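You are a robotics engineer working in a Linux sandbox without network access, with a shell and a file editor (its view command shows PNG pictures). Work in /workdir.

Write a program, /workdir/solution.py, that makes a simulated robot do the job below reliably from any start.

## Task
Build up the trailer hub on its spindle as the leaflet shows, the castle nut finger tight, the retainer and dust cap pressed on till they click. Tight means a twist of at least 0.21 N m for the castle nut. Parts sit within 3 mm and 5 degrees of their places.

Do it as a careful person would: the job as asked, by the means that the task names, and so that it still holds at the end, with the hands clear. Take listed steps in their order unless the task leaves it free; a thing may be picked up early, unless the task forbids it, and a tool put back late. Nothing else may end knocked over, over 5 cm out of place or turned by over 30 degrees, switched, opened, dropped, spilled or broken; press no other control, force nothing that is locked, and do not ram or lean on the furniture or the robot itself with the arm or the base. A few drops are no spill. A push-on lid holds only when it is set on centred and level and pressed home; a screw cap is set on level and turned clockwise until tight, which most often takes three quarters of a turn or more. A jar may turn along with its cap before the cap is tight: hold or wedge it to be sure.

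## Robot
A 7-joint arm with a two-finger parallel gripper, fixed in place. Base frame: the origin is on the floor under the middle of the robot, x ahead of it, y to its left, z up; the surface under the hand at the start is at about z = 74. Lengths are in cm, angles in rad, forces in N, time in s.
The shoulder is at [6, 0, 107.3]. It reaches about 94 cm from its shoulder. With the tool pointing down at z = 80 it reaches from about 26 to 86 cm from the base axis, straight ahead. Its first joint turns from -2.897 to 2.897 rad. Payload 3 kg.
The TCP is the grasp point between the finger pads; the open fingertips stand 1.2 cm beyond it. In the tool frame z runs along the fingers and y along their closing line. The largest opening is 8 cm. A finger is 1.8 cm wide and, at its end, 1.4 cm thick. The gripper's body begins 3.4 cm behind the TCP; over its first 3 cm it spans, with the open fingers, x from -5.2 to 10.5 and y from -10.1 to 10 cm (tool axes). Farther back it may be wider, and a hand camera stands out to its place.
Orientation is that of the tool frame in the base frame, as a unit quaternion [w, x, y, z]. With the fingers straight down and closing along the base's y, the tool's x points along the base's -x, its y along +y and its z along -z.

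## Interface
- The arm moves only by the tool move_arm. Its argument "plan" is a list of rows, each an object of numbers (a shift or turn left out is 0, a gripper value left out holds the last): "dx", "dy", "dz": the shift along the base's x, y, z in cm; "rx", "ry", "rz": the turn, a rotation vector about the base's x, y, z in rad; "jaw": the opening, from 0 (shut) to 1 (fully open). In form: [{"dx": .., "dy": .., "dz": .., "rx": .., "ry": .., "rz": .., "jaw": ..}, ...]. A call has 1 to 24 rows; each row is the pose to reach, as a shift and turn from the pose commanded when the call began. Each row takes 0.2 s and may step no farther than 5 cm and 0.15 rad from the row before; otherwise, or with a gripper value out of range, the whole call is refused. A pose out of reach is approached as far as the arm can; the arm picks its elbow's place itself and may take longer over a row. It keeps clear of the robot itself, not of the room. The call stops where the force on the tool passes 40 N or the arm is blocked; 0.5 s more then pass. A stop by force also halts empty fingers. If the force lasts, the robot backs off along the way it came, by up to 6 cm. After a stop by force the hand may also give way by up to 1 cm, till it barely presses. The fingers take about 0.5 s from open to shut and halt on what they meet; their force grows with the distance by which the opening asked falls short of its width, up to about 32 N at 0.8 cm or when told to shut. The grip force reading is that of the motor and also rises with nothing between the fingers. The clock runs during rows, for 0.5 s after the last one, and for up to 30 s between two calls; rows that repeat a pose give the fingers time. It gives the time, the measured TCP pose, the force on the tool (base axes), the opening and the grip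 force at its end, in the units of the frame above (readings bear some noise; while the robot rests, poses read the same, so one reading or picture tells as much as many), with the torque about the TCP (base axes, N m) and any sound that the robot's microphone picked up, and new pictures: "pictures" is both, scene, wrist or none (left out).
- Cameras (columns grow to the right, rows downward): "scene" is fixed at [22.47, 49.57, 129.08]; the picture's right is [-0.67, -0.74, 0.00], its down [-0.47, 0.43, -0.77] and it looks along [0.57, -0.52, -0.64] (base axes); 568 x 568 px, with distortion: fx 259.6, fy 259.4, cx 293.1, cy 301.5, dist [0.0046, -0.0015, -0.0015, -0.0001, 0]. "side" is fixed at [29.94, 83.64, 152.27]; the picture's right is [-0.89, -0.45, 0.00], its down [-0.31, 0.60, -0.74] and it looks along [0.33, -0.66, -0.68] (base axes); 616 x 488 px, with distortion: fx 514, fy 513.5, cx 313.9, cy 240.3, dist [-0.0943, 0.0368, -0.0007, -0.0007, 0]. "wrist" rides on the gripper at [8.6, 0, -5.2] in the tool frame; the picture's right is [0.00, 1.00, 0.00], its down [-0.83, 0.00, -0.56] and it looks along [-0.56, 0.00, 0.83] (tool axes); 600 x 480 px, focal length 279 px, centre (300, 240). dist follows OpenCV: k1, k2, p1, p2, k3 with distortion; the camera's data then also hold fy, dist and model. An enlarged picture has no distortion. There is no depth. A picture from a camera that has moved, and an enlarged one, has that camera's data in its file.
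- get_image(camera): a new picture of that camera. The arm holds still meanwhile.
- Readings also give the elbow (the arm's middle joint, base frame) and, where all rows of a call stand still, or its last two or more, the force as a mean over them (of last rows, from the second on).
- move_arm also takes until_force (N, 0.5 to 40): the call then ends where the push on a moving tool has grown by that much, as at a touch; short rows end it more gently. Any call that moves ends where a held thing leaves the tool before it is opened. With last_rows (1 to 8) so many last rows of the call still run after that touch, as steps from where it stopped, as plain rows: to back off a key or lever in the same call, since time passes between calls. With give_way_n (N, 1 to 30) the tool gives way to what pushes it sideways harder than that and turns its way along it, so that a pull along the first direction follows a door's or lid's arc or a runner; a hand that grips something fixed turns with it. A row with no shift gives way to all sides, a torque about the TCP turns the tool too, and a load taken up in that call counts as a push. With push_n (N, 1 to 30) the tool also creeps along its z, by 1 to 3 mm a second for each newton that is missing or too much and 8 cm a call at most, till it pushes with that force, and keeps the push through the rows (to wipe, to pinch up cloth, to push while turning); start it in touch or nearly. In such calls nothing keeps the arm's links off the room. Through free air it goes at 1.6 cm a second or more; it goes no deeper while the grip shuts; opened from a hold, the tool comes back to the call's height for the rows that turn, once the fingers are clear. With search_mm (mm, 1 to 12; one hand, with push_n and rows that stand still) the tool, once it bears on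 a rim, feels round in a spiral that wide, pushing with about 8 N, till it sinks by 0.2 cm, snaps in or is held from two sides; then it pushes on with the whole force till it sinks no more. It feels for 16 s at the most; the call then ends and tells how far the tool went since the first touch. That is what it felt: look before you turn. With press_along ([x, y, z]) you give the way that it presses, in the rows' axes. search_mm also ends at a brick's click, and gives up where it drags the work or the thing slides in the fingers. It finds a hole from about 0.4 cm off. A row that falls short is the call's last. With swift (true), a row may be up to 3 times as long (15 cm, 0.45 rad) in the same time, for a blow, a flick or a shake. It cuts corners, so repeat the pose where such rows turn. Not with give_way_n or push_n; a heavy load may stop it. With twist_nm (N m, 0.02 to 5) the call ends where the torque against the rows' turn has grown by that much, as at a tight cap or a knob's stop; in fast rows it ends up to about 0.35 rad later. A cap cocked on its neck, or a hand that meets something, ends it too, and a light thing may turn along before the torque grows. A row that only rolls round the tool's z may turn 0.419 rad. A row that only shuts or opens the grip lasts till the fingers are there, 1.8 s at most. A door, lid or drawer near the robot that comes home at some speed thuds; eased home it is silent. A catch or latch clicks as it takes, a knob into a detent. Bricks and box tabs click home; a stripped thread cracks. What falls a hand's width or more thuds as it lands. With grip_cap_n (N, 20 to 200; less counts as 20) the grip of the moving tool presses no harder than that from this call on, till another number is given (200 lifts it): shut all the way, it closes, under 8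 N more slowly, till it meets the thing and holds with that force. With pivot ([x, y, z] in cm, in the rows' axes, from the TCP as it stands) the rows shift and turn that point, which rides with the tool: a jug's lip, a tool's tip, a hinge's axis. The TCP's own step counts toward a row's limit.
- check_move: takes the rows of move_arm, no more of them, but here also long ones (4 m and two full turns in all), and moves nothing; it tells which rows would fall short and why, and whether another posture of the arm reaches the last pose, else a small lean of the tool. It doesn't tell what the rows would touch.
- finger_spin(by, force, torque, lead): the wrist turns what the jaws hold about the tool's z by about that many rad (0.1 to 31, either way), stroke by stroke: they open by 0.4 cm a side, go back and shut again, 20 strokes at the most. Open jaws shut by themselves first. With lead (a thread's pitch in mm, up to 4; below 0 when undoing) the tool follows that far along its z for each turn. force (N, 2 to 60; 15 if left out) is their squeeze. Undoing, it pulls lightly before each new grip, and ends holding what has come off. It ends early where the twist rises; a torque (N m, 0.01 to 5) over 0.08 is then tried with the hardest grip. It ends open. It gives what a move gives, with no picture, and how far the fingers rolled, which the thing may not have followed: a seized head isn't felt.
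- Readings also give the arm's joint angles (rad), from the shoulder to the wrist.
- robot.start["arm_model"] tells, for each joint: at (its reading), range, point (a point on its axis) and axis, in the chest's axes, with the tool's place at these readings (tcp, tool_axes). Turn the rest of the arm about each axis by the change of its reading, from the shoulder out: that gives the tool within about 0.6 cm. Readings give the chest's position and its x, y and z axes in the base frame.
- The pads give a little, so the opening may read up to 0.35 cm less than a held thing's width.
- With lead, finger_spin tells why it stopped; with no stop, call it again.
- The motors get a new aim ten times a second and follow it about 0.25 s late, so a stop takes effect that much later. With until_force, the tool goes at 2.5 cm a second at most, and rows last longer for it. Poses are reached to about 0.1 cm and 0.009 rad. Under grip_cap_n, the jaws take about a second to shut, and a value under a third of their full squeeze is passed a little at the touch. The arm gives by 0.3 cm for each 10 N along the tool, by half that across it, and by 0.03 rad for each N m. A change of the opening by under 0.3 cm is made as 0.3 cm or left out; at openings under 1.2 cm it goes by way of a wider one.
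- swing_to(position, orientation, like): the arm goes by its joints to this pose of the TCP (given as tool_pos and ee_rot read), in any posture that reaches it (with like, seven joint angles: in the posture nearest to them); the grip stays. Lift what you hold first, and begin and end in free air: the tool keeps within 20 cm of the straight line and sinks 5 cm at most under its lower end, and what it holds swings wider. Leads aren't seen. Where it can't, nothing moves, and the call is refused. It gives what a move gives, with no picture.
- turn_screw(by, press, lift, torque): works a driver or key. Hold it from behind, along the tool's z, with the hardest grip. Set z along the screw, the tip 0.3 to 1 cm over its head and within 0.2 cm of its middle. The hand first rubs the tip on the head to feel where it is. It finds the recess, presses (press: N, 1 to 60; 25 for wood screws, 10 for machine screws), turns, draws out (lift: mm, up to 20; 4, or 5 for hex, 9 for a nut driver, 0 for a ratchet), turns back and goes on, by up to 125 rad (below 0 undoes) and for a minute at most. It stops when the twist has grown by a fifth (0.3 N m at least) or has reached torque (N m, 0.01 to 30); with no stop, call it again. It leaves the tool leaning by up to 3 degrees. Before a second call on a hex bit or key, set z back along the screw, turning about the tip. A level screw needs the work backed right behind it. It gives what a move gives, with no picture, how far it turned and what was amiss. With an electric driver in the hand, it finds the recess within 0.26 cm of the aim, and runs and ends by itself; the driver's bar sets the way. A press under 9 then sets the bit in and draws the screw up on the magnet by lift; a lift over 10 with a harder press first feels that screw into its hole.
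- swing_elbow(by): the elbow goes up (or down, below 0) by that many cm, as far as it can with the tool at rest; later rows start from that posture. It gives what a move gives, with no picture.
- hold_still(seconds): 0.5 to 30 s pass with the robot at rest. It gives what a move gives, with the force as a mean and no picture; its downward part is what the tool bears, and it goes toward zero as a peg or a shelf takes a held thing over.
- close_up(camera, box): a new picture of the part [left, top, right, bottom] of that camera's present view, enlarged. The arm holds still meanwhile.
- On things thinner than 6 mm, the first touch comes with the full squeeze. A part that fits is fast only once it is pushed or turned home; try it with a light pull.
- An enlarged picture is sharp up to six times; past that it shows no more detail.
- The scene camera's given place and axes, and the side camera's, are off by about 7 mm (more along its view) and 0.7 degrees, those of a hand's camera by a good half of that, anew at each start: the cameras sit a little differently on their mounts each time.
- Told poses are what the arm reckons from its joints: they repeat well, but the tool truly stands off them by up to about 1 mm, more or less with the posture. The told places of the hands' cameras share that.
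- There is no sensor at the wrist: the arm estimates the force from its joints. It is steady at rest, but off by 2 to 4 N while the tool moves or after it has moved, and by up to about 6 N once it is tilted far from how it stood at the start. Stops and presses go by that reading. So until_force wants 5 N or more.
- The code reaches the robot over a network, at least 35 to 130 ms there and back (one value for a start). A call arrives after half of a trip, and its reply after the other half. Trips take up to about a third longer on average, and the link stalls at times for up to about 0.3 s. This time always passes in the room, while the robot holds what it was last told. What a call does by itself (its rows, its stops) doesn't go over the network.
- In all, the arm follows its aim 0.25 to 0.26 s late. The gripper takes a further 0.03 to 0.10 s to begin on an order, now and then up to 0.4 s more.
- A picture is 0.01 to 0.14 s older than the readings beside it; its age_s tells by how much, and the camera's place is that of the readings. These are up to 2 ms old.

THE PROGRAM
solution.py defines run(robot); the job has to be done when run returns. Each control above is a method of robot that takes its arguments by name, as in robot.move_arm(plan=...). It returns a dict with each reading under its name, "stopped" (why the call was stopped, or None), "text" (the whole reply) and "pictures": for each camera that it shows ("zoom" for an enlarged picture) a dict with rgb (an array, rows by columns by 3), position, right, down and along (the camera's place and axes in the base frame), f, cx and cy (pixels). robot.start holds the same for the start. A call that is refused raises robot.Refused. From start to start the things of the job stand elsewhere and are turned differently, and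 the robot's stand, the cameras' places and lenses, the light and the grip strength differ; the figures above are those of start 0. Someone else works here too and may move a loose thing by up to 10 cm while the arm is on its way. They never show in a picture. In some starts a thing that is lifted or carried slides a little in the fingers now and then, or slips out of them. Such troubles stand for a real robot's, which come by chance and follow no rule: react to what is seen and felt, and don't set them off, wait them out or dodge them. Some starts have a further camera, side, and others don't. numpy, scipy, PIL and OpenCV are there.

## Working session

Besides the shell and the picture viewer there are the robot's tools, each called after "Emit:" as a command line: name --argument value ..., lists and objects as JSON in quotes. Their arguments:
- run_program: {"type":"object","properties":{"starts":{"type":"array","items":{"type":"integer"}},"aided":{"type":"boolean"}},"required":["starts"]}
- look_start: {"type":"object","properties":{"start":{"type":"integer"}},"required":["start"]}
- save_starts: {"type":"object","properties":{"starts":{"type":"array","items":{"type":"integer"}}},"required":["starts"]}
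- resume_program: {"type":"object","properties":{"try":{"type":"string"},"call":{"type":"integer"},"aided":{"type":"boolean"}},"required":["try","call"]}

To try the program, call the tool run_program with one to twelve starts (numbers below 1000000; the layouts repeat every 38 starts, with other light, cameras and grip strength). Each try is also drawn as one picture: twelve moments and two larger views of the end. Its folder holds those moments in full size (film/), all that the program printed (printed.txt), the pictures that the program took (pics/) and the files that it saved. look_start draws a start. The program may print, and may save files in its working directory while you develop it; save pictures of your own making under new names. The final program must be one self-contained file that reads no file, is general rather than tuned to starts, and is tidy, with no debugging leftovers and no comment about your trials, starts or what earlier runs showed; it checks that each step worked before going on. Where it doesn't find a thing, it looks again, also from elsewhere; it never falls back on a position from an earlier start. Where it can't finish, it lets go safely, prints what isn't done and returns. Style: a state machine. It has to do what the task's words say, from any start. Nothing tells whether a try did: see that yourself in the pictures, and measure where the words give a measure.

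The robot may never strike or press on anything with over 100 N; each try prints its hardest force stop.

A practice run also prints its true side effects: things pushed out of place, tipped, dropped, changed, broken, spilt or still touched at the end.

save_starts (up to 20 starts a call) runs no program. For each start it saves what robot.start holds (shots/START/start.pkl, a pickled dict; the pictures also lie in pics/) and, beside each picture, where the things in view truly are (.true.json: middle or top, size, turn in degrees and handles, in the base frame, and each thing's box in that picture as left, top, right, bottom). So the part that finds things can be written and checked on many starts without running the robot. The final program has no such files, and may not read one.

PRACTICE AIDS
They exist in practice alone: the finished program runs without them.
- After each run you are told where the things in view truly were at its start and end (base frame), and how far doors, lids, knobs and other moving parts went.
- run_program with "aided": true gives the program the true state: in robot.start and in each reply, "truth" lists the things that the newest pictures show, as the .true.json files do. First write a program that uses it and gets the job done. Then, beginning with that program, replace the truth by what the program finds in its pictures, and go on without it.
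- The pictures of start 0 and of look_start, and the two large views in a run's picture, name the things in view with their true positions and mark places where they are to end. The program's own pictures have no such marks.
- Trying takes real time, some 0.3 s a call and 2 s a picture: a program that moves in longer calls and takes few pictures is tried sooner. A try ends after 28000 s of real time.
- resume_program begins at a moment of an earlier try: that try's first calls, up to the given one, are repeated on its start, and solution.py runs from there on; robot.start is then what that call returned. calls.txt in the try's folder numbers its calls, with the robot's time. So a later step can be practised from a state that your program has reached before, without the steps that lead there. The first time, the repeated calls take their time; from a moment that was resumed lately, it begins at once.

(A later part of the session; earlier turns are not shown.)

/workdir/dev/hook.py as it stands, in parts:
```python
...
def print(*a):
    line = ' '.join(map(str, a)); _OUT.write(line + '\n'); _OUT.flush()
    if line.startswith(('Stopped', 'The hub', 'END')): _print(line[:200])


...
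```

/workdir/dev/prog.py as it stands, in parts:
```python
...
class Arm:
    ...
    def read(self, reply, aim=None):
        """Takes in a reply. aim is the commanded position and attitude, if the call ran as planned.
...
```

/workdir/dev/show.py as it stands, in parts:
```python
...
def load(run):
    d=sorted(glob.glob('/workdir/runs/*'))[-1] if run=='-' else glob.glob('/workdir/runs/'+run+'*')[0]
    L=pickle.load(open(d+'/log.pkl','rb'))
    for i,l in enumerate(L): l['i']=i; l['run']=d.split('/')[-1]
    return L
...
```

Emit:
save_starts --starts '[20,21,22,23,24,25,26,27]'

```text
shots/20: start.pkl, pics/000_scene.true.json, pics/000_wrist.true.json, pics/000_side.true.json
shots/21: start.pkl, pics/000_scene.true.json, pics/000_wrist.true.json, pics/000_side.true.json
shots/22: start.pkl, pics/000_scene.true.json, pics/000_wrist.true.json, pics/000_side.true.json
shots/23: start.pkl, pics/000_scene.true.json, pics/000_wrist.true.json, pics/000_side.true.json
shots/24: start.pkl, pics/000_scene.true.json, pics/000_wrist.true.json, pics/000_side.true.json
shots/25: start.pkl, pics/000_scene.true.json, pics/000_wrist.true.json, pics/000_side.true.json
shots/26: start.pkl, pics/000_scene.true.json, pics/000_wrist.true.json, pics/000_side.true.json
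shots/27: start.pkl, pics/000_scene.true.json, pics/000_wrist.true.json, pics/000_side.true.json
```

```bash
cd /workdir && ls shots shots/0 shots/0/pics; python - <<'E'
import pickle,json
print(str(pickle.load(open('dev/layouts.pkl','rb')))[:600])
print(open('shots/0/pics/000_scene.true.json').read()[:200])
E
grep -l leaflet shots/*/pics/*.true.json | wc -l; for f in runs/096_start20/pics/*_wrist.png; do echo -n "$(basename $f | cut -c1-3) "; done
```

```text
shots:
0
1
10
11
12
13
14
15
16
17
18
19
2
20
21
22
23
24
25
26
27
3
4
5
6
7
8
9

shots/0:
pics
start.pkl

shots/0/pics:
000_scene.json
000_scene.png
000_scene.true.json
000_side.json
000_side.png
000_side.true.json
000_wrist.json
000_wrist.png
000_wrist.true.json
0
000 001 002 024 039 047 052 060 067 073 083 090 094 247 268 295 324 346 368 394 419 Traceback (most recent call last):
  File "<stdin>", line 2, in <module>
ModuleNotFoundError: No module named 'a_vision'
```

```bash
cd /workdir && ls && wc -l src/*.py && cat runs/096_start20/printed.txt | head -60 && ls runs/096_start20/pics | wc -l
```

```text
dev
fallback_v2.py
final_v1.py
pics
runs
shots
solution.py
src
src_v1
src_v2
src_v3
src_v4
src_v5
start0
  483 src/a_vision.py
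  187 src/b_arm.py
  277 src/c_plan.py
  625 src/d_job.py
 1572 total
Stopped: the dust cap is out of reach. Not fitted: dust cap.
388
```

```bash
cd /workdir && cat src/c_plan.py
```

```text
# ---------------------------------------------------------------- the parts and the room for the hand

@dataclass(eq=False)
class Part:
    name: str
    look: str
    shape: Shape
    width: float                         # between the fingers
    grip: float                          # height of the TCP over its foot
    seat: float                          # height of its foot over the bench once it is fitted
    touch: float                         # and where it first bears when it is lowered
    fitting: str = "slip"                # "slip", "screw" or "press"
    squash: float = 0.0                  # a soft part is squeezed by just this much
    slant: float = 0.0                   # pads that lie flat along a thin wall may cling to it, so they cross it aslant

    @property
    def opening(self):
        """Of the fingers round it."""
        return min(self.width + 2.0, 8.0)

    def lies_alike(self, one, other):
        """Whether a grasp for one of these poses suits the other."""
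        spin = wrap(one.yaw - other.yaw, self.shape.period) if self.shape.period and one.tilt < 0.1 else 0
        shift = np.linalg.norm(one.middle(self.shape) - other.middle(self.shape))
        return shift < 0.7 and np.linalg.norm(one.axis - other.axis) < 0.15 and abs(spin) < 0.15

    def columns(self, pose):
        """Upright cylinders (x, y, radius, top) that enclose the part."""
        x, y, z = pose.middle(self.shape)
        if self.shape is HUB:
            return [(x, y, radius, pose.foot[2] + top) for radius, top in ((6.2, 2.0), (5.7, 4.8), (2.85, 8.0))]
        return [(x, y, 4.6 if on_rest(self, pose) else self.shape.radius, z + self.shape.depth(np.pi - pose.tilt))]


PARTS = [Part("grease seal", "seal", SEAL, 4.6, 1.35, 3.8, 3.8, squash=1.1),
         Part("inner bearing", "bearing", NARROW_END_UP, 4.4, 1.0, 4.7, 4.7),
         Part("wheel hub", "hub", HUB, 5.7, 6.3, 4.35, 4.35),
         Part("outer bearing", "bearing", WIDE_END_UP, 4.4, 1.8, 10.2, 10.2),
         Part("spindle washer", "washer", WASHER, 3.8, 0.95, 11.7, 11.7),
         Part("castle nut", "nut", NUT, 2.9, 1.8, 12.0, 13.0, "screw"),
         Part("nut retainer", "retainer", RETAINER, 3.3, 1.35, 13.5, 13.8, "press"),
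         Part("dust cap", "cap", CAP, 4.7, 2.4, 11.77, 12.22, "press", slant=0.22)]
WHEEL_HUB, NUT_RETAINER, DUST_CAP = PARTS[2], PARTS[6], PARTS[7]
PLATE_HEIGHT, FLANGE_HEIGHT = 0.5, 2.0
REST_HEIGHT = 1.6                        # of the wooden rail that the washer lies on
ARM_LENGTH = 71.94                       # from the shoulder to the wrist, stretched
LEAFLET_SLOPE = np.radians(28)
GRASP_TILTS = (0, 0.12, 0.22, 0.33, 0.42, 0.5, 0.58, -0.12, -0.22, -0.33, -0.44, -0.55, -0.66, -0.78, -0.9, -1.0)
GRASP_SHORTS = (0, 0.4, 0.8, 1.2)        # a tilted hand may stay this far short of the part's middle
RELEASE_TILTS = np.linspace(-1.0, 0.5, 76)
TIPPING_COST = 12.0                      # of pushing a lying part upright instead of gripping it
NO_WAY = 999.0                           # the cost of a pose that the hand can't take


def on_rest(part, pose):
    return part.shape is WASHER and abs(pose.foot[2] - BENCH - REST_HEIGHT) < 0.4 and pose.tilt < 0.1


def rail_yaw(view, washer):
    """The direction in which the wooden rest under the washer is longest."""
    offsets = level_grid(5.0, 0.2)
    wood = view.sample(view.colours()["wood"], (washer.foot - REST_HEIGHT / 2 * UP + offsets)[None])[0]
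    wood *= np.linalg.norm(offsets, axis=1) < 5.0
    if wood.sum() < 50:
        return 0.0
    spread = np.cov(offsets[:, :2].T, aweights=wood)
    return 0.5 * np.arctan2(2 * spread[0, 1], spread[0, 0] - spread[1, 1])


def box_points(x, y, z, spacing=1.6):
    sides = [np.linspace(low, high, int(np.ceil((high - low) / spacing)) + 1) for low, high in (x, y, z)]
    return np.array(list(product(*sides)))


HAND_BODY = np.vstack([box_points((-3.2, 3.2), (-10.1, 10.1), (-3.4, -3.4)),
                       box_points((-5.2, -5.2), (-10.1, 10.1), (-4.2, -4.2)),
                       box_points((-5.2, 3.2), (-10.1, 10.1), (-11, -5.9), 2.9),
                       box_points((4.8, 8.0), (-3.5, 3.5), (-3.4, -3.4)),
                       box_points((9.8, 9.8), (-3.5, 3.5), (-4.9, -4.9)),
                       box_points((6, 11.5), (-3.5, 3.5), (-11, -6.8), 3.0)])


def finger_points(opening):
    inner = opening / 2
    finger = np.vstack([box_points((-0.9, 0.9), (inner, inner + 1.5), (-1.0, TIP), 2.2),
                        box_points((-1.0, 1.0), (inner, inner + 3.2), (-2.2, -2.2), 2.0)])
    return np.vstack([finger, finger * [1, -1, 1]])


def hand_depth(tilt):
    """How far the fingertips, or at a steep tilt the hand's body, reach under the TCP."""
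    sine, cosine = np.abs(np.sin(tilt)), np.cos(tilt)
    body = np.where(tilt < 0, 5.15 * sine - 4.4 * cosine, 9.75 * sine - 5.05 * cosine)
    return np.maximum(TIP * cosine + 0.9 * sine, body)


def wrist_of(positions, axes):
    """Where the wrist's middle is for each pose of the tool."""
    along = axes[:, :, 2]
    knuckle = positions - 20.7 * along
    out = knuckle - SHOULDER
    return knuckle - 8.8 * unit(out - (out * along).sum(1, keepdims=True) * along)


def within_reach(positions, axes):
    """For each pose of the tool, whether the arm's length and the wrist's roll and bend allow it."""
    roll = np.arctan2(-axes[:, 0, 1], axes[:, 1, 1]) - bearing(positions)
    stretch = np.linalg.norm(wrist_of(positions, axes) - SHOULDER, axis=1)
    outward = np.arcsin((unit((positions - SHOULDER) * [1, 1, 0]) * axes[:, :, 2]).sum(1))
    return ((np.abs(wrap(roll - ROLL_MIDDLE)) < ROLL_REACH) & (stretch < ARM_LENGTH - 0.2)
            & (outward < 0.013 * level_distance(positions, SHOULDER) - 0.14))


@dataclass
class Surroundings:
    columns: list                        # the things on the bench, as upright cylinders
    leaflet: Pose
    failed: list                         # poses of the tool that came to nothing

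    def room(self, positions, axes, opening):
        """For each pose of the tool, the least distance of hand and forearm from the things on the bench."""
        fingers = finger_points(opening)
        tool_points = np.vstack([fingers, HAND_BODY, np.outer([-13, -18, -23], UP)])
        wrist = wrist_of(positions, axes)
        back = unit(SHOULDER - wrist)
        left = unit(np.cross(axes[:, :, 2], back))
        forearm = [wrist + along * back + side * left for along in (0, 5, 10, 15, 20) for side in (-0.5, 3.5, 7.5)]
        points = np.concatenate([positions[:, None] + np.einsum("nij,kj->nki", axes, tool_points),
                                 np.stack(forearm, 1)], 1).astype(np.float32)
        radii = np.r_[np.zeros(len(tool_points) - 3), np.full(3, 5.0), np.full(len(forearm), 5.3)]
        ahead, aside, above = np.moveaxis(self.leaflet.local(points), -1, 0)
        gaps = np.maximum(above * np.sin(LEAFLET_SLOPE) - ahead * np.cos(LEAFLET_SLOPE), np.abs(aside) - 30)
        gaps[:, len(fingers):] = np.minimum(gaps, above + 1.0)[:, len(fingers):]
        for x, y, radius, top in self.columns:
            out, over = np.hypot(points[..., 0] - x, points[..., 1] - y) - radius, points[..., 2] - top
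            gaps = np.minimum(gaps, np.where((out > 0) & (over > 0), np.hypot(out, over), np.maximum(out, over)))
        return (gaps - radii).min(1)

    def crowding(self, spots, radius):
        """For each spot on the bench, how much room the hand would lack round a thing of that radius."""
        gaps = [level_distance(spots, np.array([x, y, 0])) - size - (11 if top > BENCH + 4 else 5)
                for x, y, size, top in self.columns]
        gaps.append(-self.leaflet.local(spots)[:, 0] - 12)
        return np.maximum(radius - np.min(gaps, axis=0), 0)

    def cost(self, positions, axes, opening):
        """For each pose of the tool, what speaks against it: little room, or an earlier failure like it."""
        room = self.room(positions, axes, opening)
        cost = 2 * np.maximum(2 - room, 0) + 12 * np.maximum(0.7 - room, 0) + NO_WAY * (room < -2.5)
        for pose in self.failed:
            unlike = ((positions - pose.foot) ** 2).sum(1) / 16 + 4 * ((axes - pose.axes) ** 2).sum((1, 2))
            cost = cost + 6 * np.exp(-unlike)
        return cost


@dataclass
class Grasp:
    axes: np.ndarray
    shift: np.ndarray                    # of the TCP from the part's middle
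    cost: float
    direct: bool = False                 # the part can go straight on to the spindle in this grasp
    stroke: tuple = ()                   # or it isn't gripped at all, but tipped up along these further shifts

    def tool_pose(self, part, place):
        return Pose(place.middle(part.shape) + self.shift, self.axes)


def closing_directions(part, pose):
    """A yaw of the tool that suits the part, and the period after which another does (0: all do)."""
    if np.sin(pose.tilt) > 0.1:
        return np.arctan2(pose.axis[1], pose.axis[0]), np.pi
    if on_rest(part, pose):
        return pose.yaw, np.pi
    if part.shape.period:
        return pose.yaw + np.pi / 2, part.shape.period
    return bearing(pose.foot), 0.0


def plan_grasp(part, pose, surroundings, floor=BENCH):
    """The grasp that reaches the part with room to spare and lets the hand stand it most nearly upright.
    The TCP stays above the floor."""
    shape, middle = part.shape, pose.middle(part.shape)
    support = middle[2] - shape.depth(pose.tilt)
    facing, period = closing_directions(part, pose)
    yaws, tilts, shorts = np.array(list(product(facing + np.arange(24) * np.pi / 12, GRASP_TILTS, GRASP_SHORTS))).T
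    sine, cosine = np.abs(np.sin(tilts)), np.cos(tilts)
    askew = np.abs(wrap(yaws - facing, period)) if period else 0 * yaws
    able = ((shorts == 0) | (tilts != 0) & (shorts < TIP * sine + 0.9 * cosine - 0.45)) & (askew < 0.3)
    if pose.place(np.outer(shape.widest, UP))[:, 2].max() < support + 0.45 and not on_rest(part, pose):
        able &= shorts == 0              # only the lowest corner of a tilted finger meets such a low rim
        shorts = TIP * sine - 0.65 * cosine
    ahead = np.c_[np.cos(yaws), np.sin(yaws), 0 * yaws]
    anchor = pose.place(part.grip * UP) if pose.tilt < 0.1 or shape is HUB else middle
    positions = anchor - (shorts * np.sign(tilts))[:, None] * ahead
    lowest = BENCH + hand_depth(tilts) if on_rest(part, pose) else support + hand_depth(tilts) - 0.2
    positions[:, 2] = np.maximum(max(anchor[2], floor), lowest)
    axes = np.array([tool_axes(yaw, tilt) for yaw, tilt in zip(yaws, tilts)])
    able &= within_reach(positions, axes)
    lean = np.arctan2(ahead @ pose.axis, pose.axis[2])
    able &= np.abs(wrap(lean + tilts, np.pi)) > part.slant - 0.04
    left_over = np.abs(wrap((lean + tilts)[:, None] - RELEASE_TILTS)).min(1)
    plain = (np.abs(tilts) == part.slant) & (shorts <= 0)
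    cost = (2 * ~plain + 4 * np.abs(tilts) + 3 * np.maximum(shorts, 0) + 5 * askew + 12 * left_over
            + 0.3 * np.abs(wrap(yaws - bearing(middle))) + NO_WAY * ~able)
    cost[able] += surroundings.cost(positions[able], axes[able], part.opening)
    best = cost.argmin()
    direct = plain[best] and pose.tilt < 0.1 and (askew[best] < 0.1 or shape is not NUT)
    return Grasp(axes[best], positions[best] - middle, cost[best], direct)


def plan_stroke(path, yaw, askews, middle, surroundings):
    """The cheapest way to run the shut fingers along the path, with the tool turned off that yaw by one of askews."""
    outward, options = np.cross(heading(bearing(middle)), UP), []
    for askew, lean in product(askews, (0, 0.15, 0.3, 0.45, 0.6)):
        axes = np.tile(turn(lean * outward) @ tool_axes(yaw + askew), (len(path), 1, 1))
        cost = (TIPPING_COST + 4 * lean + 3 * abs(wrap(askew, np.pi / 2))
                + (surroundings.cost(path, axes, 0) + NO_WAY * ~within_reach(path, axes)).max())
        options.append(Grasp(axes[0], path[0] - middle, cost, stroke=tuple(path[1:] - path[0])))
    return min(options, key=lambda grasp: grasp.cost)


def swung(point, pivot, ahead, angles):
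    """The point's way as a thing tips ahead over the pivot."""
    return np.array([pivot + turn(angle * np.cross(UP, ahead)) @ (point - pivot) for angle in angles])


def plan_tipping(shape, pose, surroundings):
    """The stroke that pushes a lying part over its rim on to its foot."""
    back = unit(pose.axis * [1, 1, 0])
    down = shape.radius * (np.cos(pose.tilt) * back - np.sin(pose.tilt) * UP)
    rim = pose.place(shape.widest.min() * UP) + down
    edge = pose.place((FLANGE_HEIGHT if shape is HUB else shape.height) * UP) - down
    angles = np.linspace(0, pose.tilt + 0.2 - np.arctan(2 * shape.radius / shape.height), 16)
    path = swung(edge, rim, -back, angles) + 0.9 * back + 0.2 * UP
    return plan_stroke(np.array([path[0] + 2 * back, *path]), np.arctan2(back[1], back[0]), np.arange(12) * np.pi / 6,
                       pose.middle(shape), surroundings)


def plan_toppling(pose, surroundings):
    """The stroke that presses down the flange of a hub that stands upside down, till it lies on its side.
    It needs room ahead, to be tipped on to its foot from there."""
    end, options = pose.place(HUB.height * UP), []
    for yaw in np.arange(24) * np.pi / 12:
        ahead = heading(yaw)
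        arc = swung(pose.place(1.2 * UP) + 5.0 * ahead, end + 2.85 * ahead, ahead, np.linspace(0, 0.75, 12))
        path = np.vstack([arc[0] + UP, arc, arc[-1] + np.outer(np.arange(0.6, 6, 0.6), ahead)]) + 0.9 * ahead + TIP * UP
        grasp = plan_stroke(path, yaw + np.pi, [0], pose.middle(HUB), surroundings)
        way = end + np.outer([5, 10, 16], ahead)
        out_of_reach = max(abs(level_distance(way[-1], SHOULDER) - 56) - 8, 0)
        grasp.cost += surroundings.crowding(way, HUB.radius).mean() + out_of_reach
        options.append(grasp)
    return min(options, key=lambda grasp: grasp.cost)


def plan_set_down(part, held, start, chart, surroundings):
    """The tool's pose that stands the held part as upright as it can on a free spot within easy reach, or None."""
    shape = part.shape
    tilt = max(RELEASE_TILTS, key=lambda tilt: (tool_axes(0, tilt) @ held.axis)[2])
    standing = Pose(tool_axes(0, tilt) @ held.foot, tool_axes(0, tilt) @ held.axes)
    height = max(shape.depth(standing.tilt) - standing.middle(shape)[2], hand_depth(tilt))
    grid, radius = chart.grid[::10, ::10], level_distance(chart.grid[::10, ::10], SHOULDER)
    near, far = (48, 56) if tilt < -0.6 else (42, 72)
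    green, green_around = (chart.share("green", 0, 0, shape.radius + margin)[::10, ::10] for margin in (3, 10))
    free = (green > 0.97) & chart.seen[::10, ::10] & (radius > near) & (radius < far)
    spots = grid[free] + height * UP
    if not len(spots):
        return None
    spot_costs = (0.05 * level_distance(spots, start.foot) + surroundings.crowding(spots, shape.radius)
                  + 15 * (1 - green_around[free]))
    chosen, rolls = np.array(list(product(np.argsort(spot_costs)[:40], range(-3, 7)))).T
    positions = spots[chosen]
    axes = np.array([tool_axes(bearing(spot) + roll * np.pi / 6, tilt) for spot, roll in zip(positions, rolls)])
    cost = (spot_costs[chosen] + (0.1 + abs(tilt)) * np.abs(rolls) + NO_WAY * ~within_reach(positions, axes)
            + surroundings.cost(positions, axes, part.opening))
    return Pose(positions[cost.argmin()], axes[cost.argmin()]) if cost.min() < NO_WAY else None
```

```bash
cd /workdir && cat src/a_vision.py
```

```text
"""Builds up the trailer hub on its spindle in the leaflet's order.

The hand camera is calibrated on the spindle. Each part is then found on the bench, gripped,
measured in the fingers, fitted, and measured once more in its place. Lengths are in cm.
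"""
from contextlib import suppress
from dataclasses import dataclass, field
from itertools import islice, product

import cv2
import numpy as np
from scipy.ndimage import binary_opening
from scipy.optimize import least_squares
from scipy.spatial.transform import Rotation

BENCH = 74.0
SHOULDER = np.array([6.0, 0.0, 107.3])
ALONG, ACROSS, UP = np.eye(3)
DOWN = np.diag([-1.0, 1.0, -1.0])        # the tool's axes with the fingers straight down
FAINT_MATCH, GOOD_MATCH, SURE_MATCH = 0.35, 0.6, 0.75    # shares of a shape's edges that a picture confirms


def turn(vector):
    return Rotation.from_rotvec(vector).as_matrix()


def unit(vector):
    return vector / np.maximum(np.linalg.norm(vector, axis=-1, keepdims=True), 1e-9)


def heading(angle):
    return np.array([np.cos(angle), np.sin(angle), 0.0])


def at_height(point, z):
    return np.r_[point[:2], z]


def lean_of(axis):
    """The rotation vector that tips the vertical onto this axis."""
    side = np.cross(UP, axis)
    return unit(side) * np.arctan2(np.linalg.norm(side), axis[2])


def level_distance(a, b):
    return np.linalg.norm((a - b)[..., :2], axis=-1)


def wrap(angle, period=2 * np.pi):
    return (angle + period / 2) % period - period / 2


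def ramp(x, low, high):
    return np.clip((x - low) / (high - low), 0, 1)


def span(reach, step):
    count = int(np.ceil(reach / step))
    return np.arange(-count, count + 1) * step


def lattice(*lines):
    """All sums of one vector out of each (direction, reach, step) line."""
    points = np.zeros((1, 3))
    for direction, reach, step in lines:
        points = (points[:, None] + span(reach, step)[:, None] * direction).reshape(-1, 3)
    return points


def level_grid(reach, step):
    return lattice((ALONG, reach, step), (ACROSS, reach, step))


# ---------------------------------------------------------------- shapes

def ring(radius, z, x=0.0, y=0.0, count=64):
    """Points and tangents along a level circle."""
    a = (np.arange(count) + 0.5) * 2 * np.pi / count
    return (np.c_[x + radius * np.cos(a), y + radius * np.sin(a), np.full(count, z)],
            np.c_[-np.sin(a), np.cos(a), np.zeros(count)])


def line(start, end, count):
    start, end = np.array(start, float), np.array(end, float)
    share = (np.arange(count)[:, None] + 0.5) / count
    return start + share * (end - start), np.tile(unit(end - start), (count, 1))


def outline(corners, z, count):
    return [line([*a, z], [*b, z], count) for a, b in zip(corners, np.roll(corners, -1, 0))]


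def lathe(*profile):
    """The inside test of a solid of revolution with this (radius, z) profile."""
    cell = 0.025
    grid = np.zeros((600, 300), np.uint8)
    cv2.fillPoly(grid, [np.round(np.array(profile) / cell).astype(np.int32) + [0, 4]], 1)
    grid = cv2.erode(grid, np.ones((5, 5), np.uint8)) > 0

    def inside(p):
        row = np.clip(p[..., 2] / cell + 4.5, 0, 599).astype(int)
        return grid[row, np.minimum(np.hypot(p[..., 0], p[..., 1]) / cell + 0.5, 299).astype(int)]
    return inside


class Shape:
    """The edges that show from above and from below, and the solid that hides some of them."""

    def __init__(self, edges, profile, inside=None, under_edges=None, period=0.0, tilts=(), bulk=None):
        self.above = [np.vstack(column) for column in zip(*edges)]
        self.below = [np.vstack(column) for column in zip(*(under_edges or edges))]
        self.profile, self.inside = np.array(profile, float), inside or lathe(*profile)
        self.radius, self.height = self.profile.max(0)
        self.widest = self.profile[self.profile[:, 0] == self.radius, 1]    # the heights at which it has that radius
        self.bulk = (bulk or self.height / 2) * UP    # the middle of what shows most of it
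        self.period = period            # of its turn about the axis; 0 for a round thing
        # The tilts at which it may rest after a fall: freely, and propped up against something.
        self.tilts = tilts, np.arange(0.55, max(tilts, default=0), 0.22)

    def depth(self, tilt):
        """How far the lowest point lies under the middle."""
        radius, z = self.profile.T
        return (radius * np.sin(tilt) - (z - self.height / 2) * np.cos(tilt)).max()


LEANING = (0.15, 0.33)
OVERTURNED = (np.pi, np.pi - 0.15, np.pi - 0.33)


def round_shape(rings, overturned_rings, profile, tilts):
    """The rings are the (radius, z) of the edges, as it stands upright and as it stands upside down."""
    height = max(z for _, z in profile)
    return Shape([ring(*r) for r in rings], profile, tilts=tilts,
                 under_edges=[ring(radius, height - z) for radius, z in overturned_rings])


def hub_shape():
    edges = [ring(*r) for r in [(2.85, 7.956), (2.786, 8.0), (2.485, 8.0), (2.392, 7.866), (6.189, 2.036)]]
    edges += [ring(0.492, 4.753, x, y, 16) for x, y in product((-3.588, 3.588), repeat=2)]
    under_edges = [ring(*r) for r in [(6.09, 1.2), (6.19, 1.312), (6.19, 2.08), (2.847, 0), (2.512, 0), (2.849, 1.204),
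                                      (2.842, 8.0), (1.906, 1.91), (1.395, 2.058)]]
    profile = [(2.4, 0), (2.85, 0), (2.85, 1.2), (6.1, 1.2), (6.2, 1.3), (6.2, 2.05), (2.85, 2.05),
               (2.85, 8.0), (2.4, 8.0)]
    return Shape(edges, profile, under_edges=under_edges, period=np.pi / 2, tilts=(np.pi, 2.09, *LEANING), bulk=2.0)


def nut_shape():
    """A hexagon with a bore, and a small block standing over each flat."""
    normals = np.array([heading(k * np.pi / 3)[:2] for k in range(6)])
    corners = np.array([1.648 * heading((k + 0.5) * np.pi / 3)[:2] for k in range(6)])
    edges = outline(corners, 0.0, 14) + outline(corners, 1.292, 8) + [ring(0.966, z, count=32) for z in (0, 1.292)]
    edges += [line([*corner, 0], [*corner, 1.292], 10) for corner in corners]
    for normal in normals:
        side = 0.316 * np.array([-normal[1], normal[0]])
        for middle in (0.985 * normal, 1.263 * normal):
            edges += [line([*(middle - side), 1.766], [*(middle + side), 1.766], 4)]
            edges += [line([*end, 1.35], [*end, 1.72], 2) for end in (middle - side, middle + side)]

    def inside(p):
        out, z = (p[..., :2] @ normals.T).max(-1), p[..., 2]
        square = (p[..., :2] ** 2).sum(-1)
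        body = (out < 1.4) & (square > 1.0) & (z > 0.03) & (z < 1.26)
        return body | (out > 1.0) & (out < 1.245) & (square - out ** 2 < 0.088) & (z > 1.2) & (z < 1.745)
    profile = [(1.43, 0), (1.43, 1.29), (1.26, 1.78)]
    return Shape(edges, profile, inside, period=np.pi / 3, tilts=(*OVERTURNED, np.pi / 2, *LEANING))


def spindle_shape(with_plate):
    shaft = lathe((0, 3.8), (1.6, 3.8), (1.6, 4.5), (1.25, 4.7), (1.25, 11.3), (0.95, 11.7),
                  (0.95, 12.93), (0.78, 13.11), (0, 13.11))
    edges = [ring(0.777, 13.11), ring(0.943, 12.935), ring(1.25, 11.31), ring(1.6, 4.5)]
    edges += [ring(0.5, 0.81, x, y, 20) for x, y in product((-3.6, 3.6), (-5.6, 5.6))]
    if with_plate:
        edges += outline(np.array([(5, 7), (-5, 7), (-5, -7), (5, -7)]), 0.5, 40)

    def inside(p):
        return shaft(p) | (np.abs(p[..., :2]).max(-1) < 2.5) & (p[..., 2] < 3.8)
    return Shape(edges, [(8.6, 0), (0.78, 13.11)], inside, period=np.pi)


SPINDLE, SPINDLE_AND_PLATE = spindle_shape(False), spindle_shape(True)
HUB, NUT = hub_shape(), nut_shape()
SEAL_FACE = [(2.287, 0.836), (2.226, 0.897), (1.724, 0.897), (1.622, 0.795), (2.284, 0.046), (1.644, 0.085)]
SEAL = round_shape(SEAL_FACE, SEAL_FACE, [(1.63, 0), (2.3, 0), (2.3, 0.9), (1.63, 0.9)], (np.pi / 2, *LEANING))
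BEARING_BORE = [(1.418, 1.497), (1.27, 1.345), (1.317, 0.077)]
NARROW_END = [*BEARING_BORE, (1.87, 1.4), (1.73, 1.496), (1.905, 1.23), (2.17, 0.116)]
WIDE_END = [*BEARING_BORE, (2.187, 1.376), (2.093, 1.493), (1.868, 0.092)]
NARROW_END_UP = round_shape(
    NARROW_END, WIDE_END, [(1.28, 0), (2.2, 0), (2.2, 0.2), (1.88, 1.4), (1.76, 1.5), (1.42, 1.5), (1.28, 1.35)],
    (*OVERTURNED, 1.83, *LEANING))
WIDE_END_UP = round_shape(
    WIDE_END, NARROW_END, [(1.28, 0), (1.88, 0), (2.2, 1.3), (2.2, 1.4), (2.09, 1.5), (1.42, 1.5), (1.28, 1.35)],
    (*OVERTURNED, 1.31, *LEANING))
WASHER_FACE = [(1.893, 0.263), (1.843, 0.3), (1.038, 0.3), (0.975, 0.24), (1.877, 0.03), (0.994, 0.03)]
WASHER = round_shape(WASHER_FACE, WASHER_FACE, [(0.98, 0), (1.9, 0), (1.9, 0.3), (0.98, 0.3)], (*LEANING, 0.55, 1.4))
RETAINER = round_shape(
    [(1.626, 0.995), (1.58, 1.04), (0.637, 1.04), (0.587, 0.99), (0.597, 0.63), (1.625, 0.05)],
    [(1.626, 0.99), (1.46, 0.99), (1.346, 0.869), (1.351, 0.435), (0.588, 0.381), (1.625, 0.05)],
    [(1.35, 0), (1.63, 0), (1.63, 1.04), (0.6, 1.04), (0.6, 0.63), (1.35, 0.63)], (*OVERTURNED, np.pi / 2, *LEANING))
CAP = round_shape(
    [(2.239, 3.14), (2.588, 0.804), (2.33, 0.802)],
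    [(2.041, 3.207), (2.248, 3.206), (2.357, 3.077), (2.359, 2.615), (2.591, 2.606), (2.341, 0.315)],
    [(2.0, 0), (2.2, 0), (2.33, 0.15), (2.33, 0.6), (2.59, 0.6), (2.59, 0.8), (2.33, 0.8), (2.33, 2.88),
     (2.24, 3.14), (0, 3.2), (0, 2.9), (2.0, 2.9)], (*OVERTURNED, 1.69, *LEANING))


@dataclass
class Pose:
    """Where a shape stands: the middle of its foot, its axes, and how well the picture agreed."""
    foot: np.ndarray
    axes: np.ndarray = field(default_factory=lambda: np.eye(3))
    match: float = 0.0

    @property
    def axis(self):
        return self.axes[:, 2]

    @property
    def tilt(self):
        return np.arccos(np.clip(self.axis[2], -1, 1))

    @property
    def lying(self):
        return np.sin(self.tilt) > 0.8

    @property
    def yaw(self):
        return np.arctan2(self.axes[1, 0], self.axes[0, 0])

    def place(self, points):
        return self.foot + points @ self.axes.T

    def local(self, points):
        return (points - self.foot) @ np.linalg.inv(self.axes).T

    def middle(self, shape):
        return self.foot + self.axis * shape.height / 2

    def moved(self, shape, move):
        """Shifted by move[:3], and turned by move[3:] about the shape's middle."""
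        return pose_about(shape, self.middle(shape) + move[:3], turn(move[3:]) @ self.axes)

    def overturned(self, shape):
        return Pose(self.place(shape.height * UP), self.axes @ DOWN, self.match)


def pose_about(shape, middle, axes):
    return Pose(middle - axes[:, 2] * shape.height / 2, axes)


def poses_at_tilt(shape, middle, tilt):
    """The shape tilted that far in all directions, and turned about its own axis where that shows."""
    level, lying = np.sin(tilt) < 0.01, np.sin(tilt) > 0.8
    count = 1 if level else 12 if np.sin(tilt) < 0.4 else int(25 * shape.radius * np.sin(tilt))
    directions = np.linspace(0, 2 * np.pi, count, endpoint=False)
    spin_step = min(0.12, 0.35 / shape.radius) if level else 0.4
    spins = [0.0] if lying or not shape.period else np.arange(0, shape.period, spin_step)
    return [pose_about(shape, middle, turn(direction * UP) @ turn(tilt * ACROSS) @ turn(spin * UP))
            for direction, spin in product(directions, spins)]


def best_of(poses):
    return max(poses, key=lambda pose: pose.match, default=Pose(np.zeros(3)))


# ---------------------------------------------------------------- pictures

class View:
    """One picture of the hand camera. mount is the camera's shift and turn off its told place."""

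    def __init__(self, picture, mount):
        self.rgb, self.f, self.mount = picture["rgb"], picture["f"], mount
        self.centre = np.array([picture["cx"], picture["cy"]]) - 0.5
        u, _, vt = np.linalg.svd(np.array([picture["right"], picture["down"], picture["along"]], float).T)
        self.told = np.array(picture["position"], float), u @ vt
        self.size = np.array(self.rgb.shape[1::-1])
        self.tone = cv2.GaussianBlur(np.sqrt(self.rgb.astype(np.float32) / 255), (0, 0), 1.1)
        self.known_edge_maps = {}

    def camera(self, mount=None):
        mount = self.mount if mount is None else mount
        origin, axes = self.told
        return origin + axes @ mount[:3], axes @ turn(mount[3:])

    def project(self, points, mount=None):
        origin, axes = self.camera(mount)
        p = (points - origin) @ axes
        return self.centre + self.f * p[..., :2] / np.maximum(p[..., 2:], 1e-3)

    def scale(self, point):
        """Pixels per cm at that point."""
        origin, axes = self.camera()
        return self.f / max((point - origin) @ axes[:, 2], 1.0)

    def holds(self, pixels, border=3):
        return ((pixels > border) & (pixels < self.size - 1 - border)).all(-1)

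    def visible(self, shape, pose, hiders=()):
        """Points and tangents of the shape's edges that this camera can see, and each point's share in them.
        Points that fall together in the picture count as one; a shape that is mostly hidden counts less."""
        origin = self.camera()[0]
        points, tangents = shape.above if pose.local(origin)[2] > shape.height / 2 else shape.below
        placed = pose.place(points)
        steps = np.r_[np.arange(0.1, 3, 0.08), np.arange(3, 15, 0.2)]
        rays = placed[:, None] + steps[:, None] * unit(origin - placed)[:, None]
        pixels, facing = self.project(placed), ~shape.inside(pose.local(rays)).any(1)
        seen = facing & self.holds(pixels)
        for inside, where in hiders:
            seen[seen] = ~inside(where.local(rays[seen])).any(1)
        shares = 1 / (np.abs(pixels[seen, None] - pixels[seen]).max(-1) < 3).sum(1)
        weight = min(2 * seen.sum() / max(facing.sum(), 1), 1)
        return points[seen], tangents[seen], weight * shares / max(shares.sum(), 30)

    def normals(self, pose, points, tangents):
        pixels = self.project(pose.place(points))
        along = unit(self.project(pose.place(points + 0.01 * tangents)) - pixels)
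        return pixels, along[:, ::-1] * [1, -1]

    def edges(self, pixels, normals, reach):
        """For each pixel the offset along its normal to a nearby edge, and whether there is one."""
        offsets = span(reach + 1, 0.5)
        profile = 0
        for side in (-1.5, 0, 1.5):
            at = pixels[:, None] + side * normals[:, None, ::-1] * [1, -1] + offsets[:, None] * normals[:, None]
            profile = profile + cv2.remap(self.tone, at.astype(np.float32), None, cv2.INTER_LINEAR,
                                          borderMode=cv2.BORDER_REPLICATE) / 3
        slope = np.linalg.norm(profile[:, 2:] - profile[:, :-2], axis=2)
        before, here, after, offsets = slope[:, :-2], slope[:, 1:-1], slope[:, 2:], offsets[2:-2]
        peaks = (here >= before) & (here >= after) & (here > 0.006)
        score = peaks * np.sqrt(here) * np.exp(-(offsets / reach) ** 2)
        best = np.arange(len(pixels)), score.argmax(1)
        bend = np.minimum(before[best] - 2 * here[best] + after[best], -1e-6)
        return offsets[best[1]] + 0.25 * (before[best] - after[best]) / bend, peaks[best]

    def edge_maps(self, blur):
        """How clearly an edge runs through each pixel, for each of 12 directions of its normal."""
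        if blur in self.known_edge_maps:
            return self.known_edge_maps[blur]
        tone = cv2.GaussianBlur(self.tone, (0, 0), blur)
        gx, gy = (cv2.Sobel(tone, cv2.CV_32F, *order, scale=blur / 8) for order in ((1, 0), (0, 1)))
        xx, yy, xy = (gx * gx).sum(2), (gy * gy).sum(2), (gx * gy).sum(2)
        maps = []
        for a in np.arange(12) * np.pi / 12:
            across = np.maximum(xx * np.cos(a) ** 2 + yy * np.sin(a) ** 2 + xy * np.sin(2 * a), 0)
            edge = np.maximum(np.sqrt(across) - 2 * np.sqrt(np.maximum(xx + yy - across, 0)), 0)
            maps.append(edge / (edge + 0.02))
        return self.known_edge_maps.setdefault(blur, np.array(maps, np.float32))

    def colours(self):
        """How much each pixel looks like each material, judged against the bench's own green."""
        log = np.log(cv2.GaussianBlur(self.rgb.astype(np.float32), (0, 0), 0.7) + 8)
        bench = log[..., 1] - log[..., ::2].max(-1) > 0.06
        log = log - np.median(log[bench] if bench.any() else log[0], axis=0)
        red, blue, light = log[..., 0] - log[..., 1], log[..., 2] - log[..., 1], log[..., 1]
        dark = ramp(-light, 0.45, 0.7) * ramp(-red, -0.35, -0.25)
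        green = ramp(-np.hypot(red, blue), -0.13, -0.06)
        return {"green": green * (1 - dark), "dark": dark, "other": 1 - green,
                "red": ramp(red, 0.33, 0.5) * ramp(blue, -0.2, -0.1),
                "blue": ramp(blue - red, 0.3, 0.7),
                "brass": ramp(-blue, 0.3, 0.45) * ramp(red, 0.15, 0.3),
                "wood": ramp(red - blue, 0.2, 0.35) * ramp(red, 0.15, 0.3),
                "steel": ramp(red, 0.07, 0.14) * ramp(-red, -0.45, -0.35) * ramp(blue, -0.05, 0.05) * (1 - dark)}

    def sample(self, image, points):
        """The image's values at a grid of points in the room."""
        return cv2.remap(image.astype(np.float32), self.project(points).astype(np.float32), None, cv2.INTER_LINEAR)


def search(view, shape, poses, shifts, hiders, blur):
    """Yields these poses, each with all these shifts, beginning with the one whose edges show best."""
    maps, scores = view.edge_maps(blur), np.zeros((len(poses), len(shifts)))
    for pose, row in zip(poses, scores):
        points, tangents, shares = view.visible(shape, pose, hiders)
        if len(points) < 20:
            continue
        every = min(len(points) * len(shifts) // 600000, len(points) // 50) + 1
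        points, tangents = points[::every], tangents[::every]
        normals = view.normals(pose, points, tangents)[1]
        bins = np.round(np.arctan2(normals[:, 1], normals[:, 0]) * 12 / np.pi).astype(int) % 12
        shifted = np.clip(view.project(pose.place(points) + shifts[:, None]) + 0.5, 0, view.size - 1).astype(int)
        row[:] = maps[bins, shifted[..., 1], shifted[..., 0]] @ shares[::every] * every
    while scores.max() > 0:
        which, shift = np.unravel_index(scores.argmax(), scores.shape)
        yield Pose(poses[which].foot + shifts[shift], poses[which].axes, scores.max())
        scores[:, np.linalg.norm(shifts - shifts[shift], axis=1) < 0.15] = 0


def refine(view, shape, pose, ways, hiders, reaches):
    """Fits the pose to the edges in the view. ways has a row for each way in which it may move."""
    x = np.zeros(len(ways))

    def pose_at(x):
        return pose.moved(shape, x @ ways)

    def misfit(x):
        return ((view.project(pose_at(x).place(points[found])) - targets[found]) * normals[found]).sum(1)

    for reach in reaches:
        points, tangents, shares = view.visible(shape, pose_at(x), hiders)
        if len(points) < 20:
            return Pose(pose.foot, pose.axes)
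        pixels, normals = view.normals(pose_at(x), points, tangents)
        offsets, found = view.edges(pixels, normals, reach)
        targets = pixels + offsets[:, None] * normals
        for _ in range(3):
            error = misfit(x)
            slopes = np.array([misfit(x + 1e-3 * step) - error for step in np.eye(len(x))]).T / 1e-3
            weighted = slopes.T * (0.5 / (1 + (error / (0.35 * reach)) ** 2))
            x = x - np.linalg.solve(weighted @ slopes + np.eye(len(x)), weighted @ error + x)
    result = pose_at(x)
    found[found] = np.abs(misfit(x)) < max(1.2, 0.028 * view.scale(result.foot))
    result.match = shares @ binary_opening(found, np.ones(3))
    return result


def locate(view, shape, poses, shifts, ways, hiders=(), blur=2.0, reaches=(6, 4, 3, 2.5, 2, 2), starts=4):
    """The pose that fits the view best, refined from the most promising starts.
    A middling fit may have caught on the wrong edges, so the poses close to it are searched as well."""
    best = best_of([])
    for _ in range(2):
        for start in islice(search(view, shape, poses, shifts, hiders, blur), starts):
            best = best_of([best, refine(view, shape, start, ways, hiders, reaches)])
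            if best.match > SURE_MATCH:
                return best
        if best.match < FAINT_MATCH:
            break
        turns = lattice(*[(unit(way), 0.08, 0.04) for way in ways[:, 3:] if np.linalg.norm(way) > 0.025])
        poses = [best.moved(shape, np.r_[0, 0, 0, rotation]) for rotation in turns]
        shifts = lattice(*[(unit(way), 0.24, 0.06) for way in ways[:, :3] if np.linalg.norm(way) > 0.07])
        blur, reaches = 1.5, reaches[2:]
    return best


def freedom(x=0.0, y=0.0, z=0.0, rx=0.0, ry=0.0, rz=0.0, axes=np.eye(3)):
    """Ways for refine: shifts along and turns about the given axes, each of the size to be expected."""
    rows = np.diag([x, y, z, rx, ry, rz]) @ np.kron(np.eye(2), axes.T)
    return rows[np.abs(rows).sum(1) > 0]


# Each look is a list of bands round a thing's axis: material, height, inner and outer radius,
# and the shares of that material between which the band goes from unlike to like the thing.
LOOKS = {
    "spindle": [("dark", 0.8, 2.0, 5.2, 0.2, 1.0), ("green", 0.8, 8.5, 9.5, 0.1, 1.0)],
    "seal": [("red", 0.7, 1.7, 2.2, 0.1, 0.9), ("red", 0.5, 0, 0.8, 1.0, 0.0), ("green", 0.4, 3.2, 3.8, 0.0, 0.9)],
    "retainer": [("blue", 0.7, 0.7, 1.55, 0.1, 0.95), ("green", 0.5, 2.5, 3.1, 0.0, 0.9)],
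    "washer": [("brass", 1.5, 1.1, 1.7, 0.1, 1.0), ("green", 0.5, 5.5, 6.5, 0.1, 0.8)],
    "hub": [("steel", 2.0, 3.0, 5.8, 0.2, 0.9), ("green", 1.5, 7.2, 8.2, 0.2, 0.8)],
    "nut": [("dark", 0.9, 0, 1.5, 0.2, 0.95), ("green", 0.9, 2.8, 3.4, 0.3, 0.95)],
    "cap": [("steel", 3.3, 0, 1.9, 0.4, 1.0), ("green", 2.5, 3.9, 4.6, 0.3, 0.95)],
    "bearing": [("other", 1.5, 1.45, 1.95, 0.4, 1.0), ("other", 1.5, 0, 0.9, 1.3, 0.2),
                ("red", 1.2, 1.4, 2.2, 0.6, 0.1), ("green", 0.7, 3.2, 3.8, 0.3, 0.95)],
}
CELL = 0.25
FINGER_ROW = 335                         # the open fingers cover the wide picture below this row


class BenchMap:
    """A wide picture laid out on a level grid at the bench's height."""

    def __init__(self, view):
        origin, axes = view.camera()
        middle, side = origin + axes[:, 2] * (BENCH - origin[2]) / axes[2, 2], span(55.0, CELL)
        self.grid = np.stack(np.broadcast_arrays(middle[0] + side[:, None], middle[1] + side, BENCH), -1)
        pixels = view.project(self.grid)
        self.seen = view.holds(pixels) & (pixels[..., 1] < FINGER_ROW)
        self.view, self.colours = view, view.colours()

    def share(self, material, z, inner, outer):
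        """For each cell, the share of that material in a band round it."""
        radius = np.hypot(*np.meshgrid(span(outer, CELL), span(outer, CELL)))
        band = ((radius >= inner) & (radius <= outer)).astype(np.float32)
        return cv2.filter2D(self.view.sample(self.colours[material], self.grid + z * UP), -1, band / band.sum())

    def places(self, look, room=np.inf, count=3):
        """The places that resemble the look most, as (score, foot). room is each cell's distance from fixed things."""
        score = np.prod([ramp(self.share(*band[:4]), *band[4:]) for band in LOOKS[look]], axis=0)
        score = cv2.GaussianBlur(score * (self.seen & (room > LOOKS[look][0][3] / 2)), (0, 0), 1.5)
        found = []
        while len(found) < count and score.max() > 0.15:
            foot = self.grid.reshape(-1, 3)[score.argmax()]
            found.append((score.max(), foot))
            score[level_distance(self.grid, foot) < LOOKS[look][-1][3]] = 0
        return found
```

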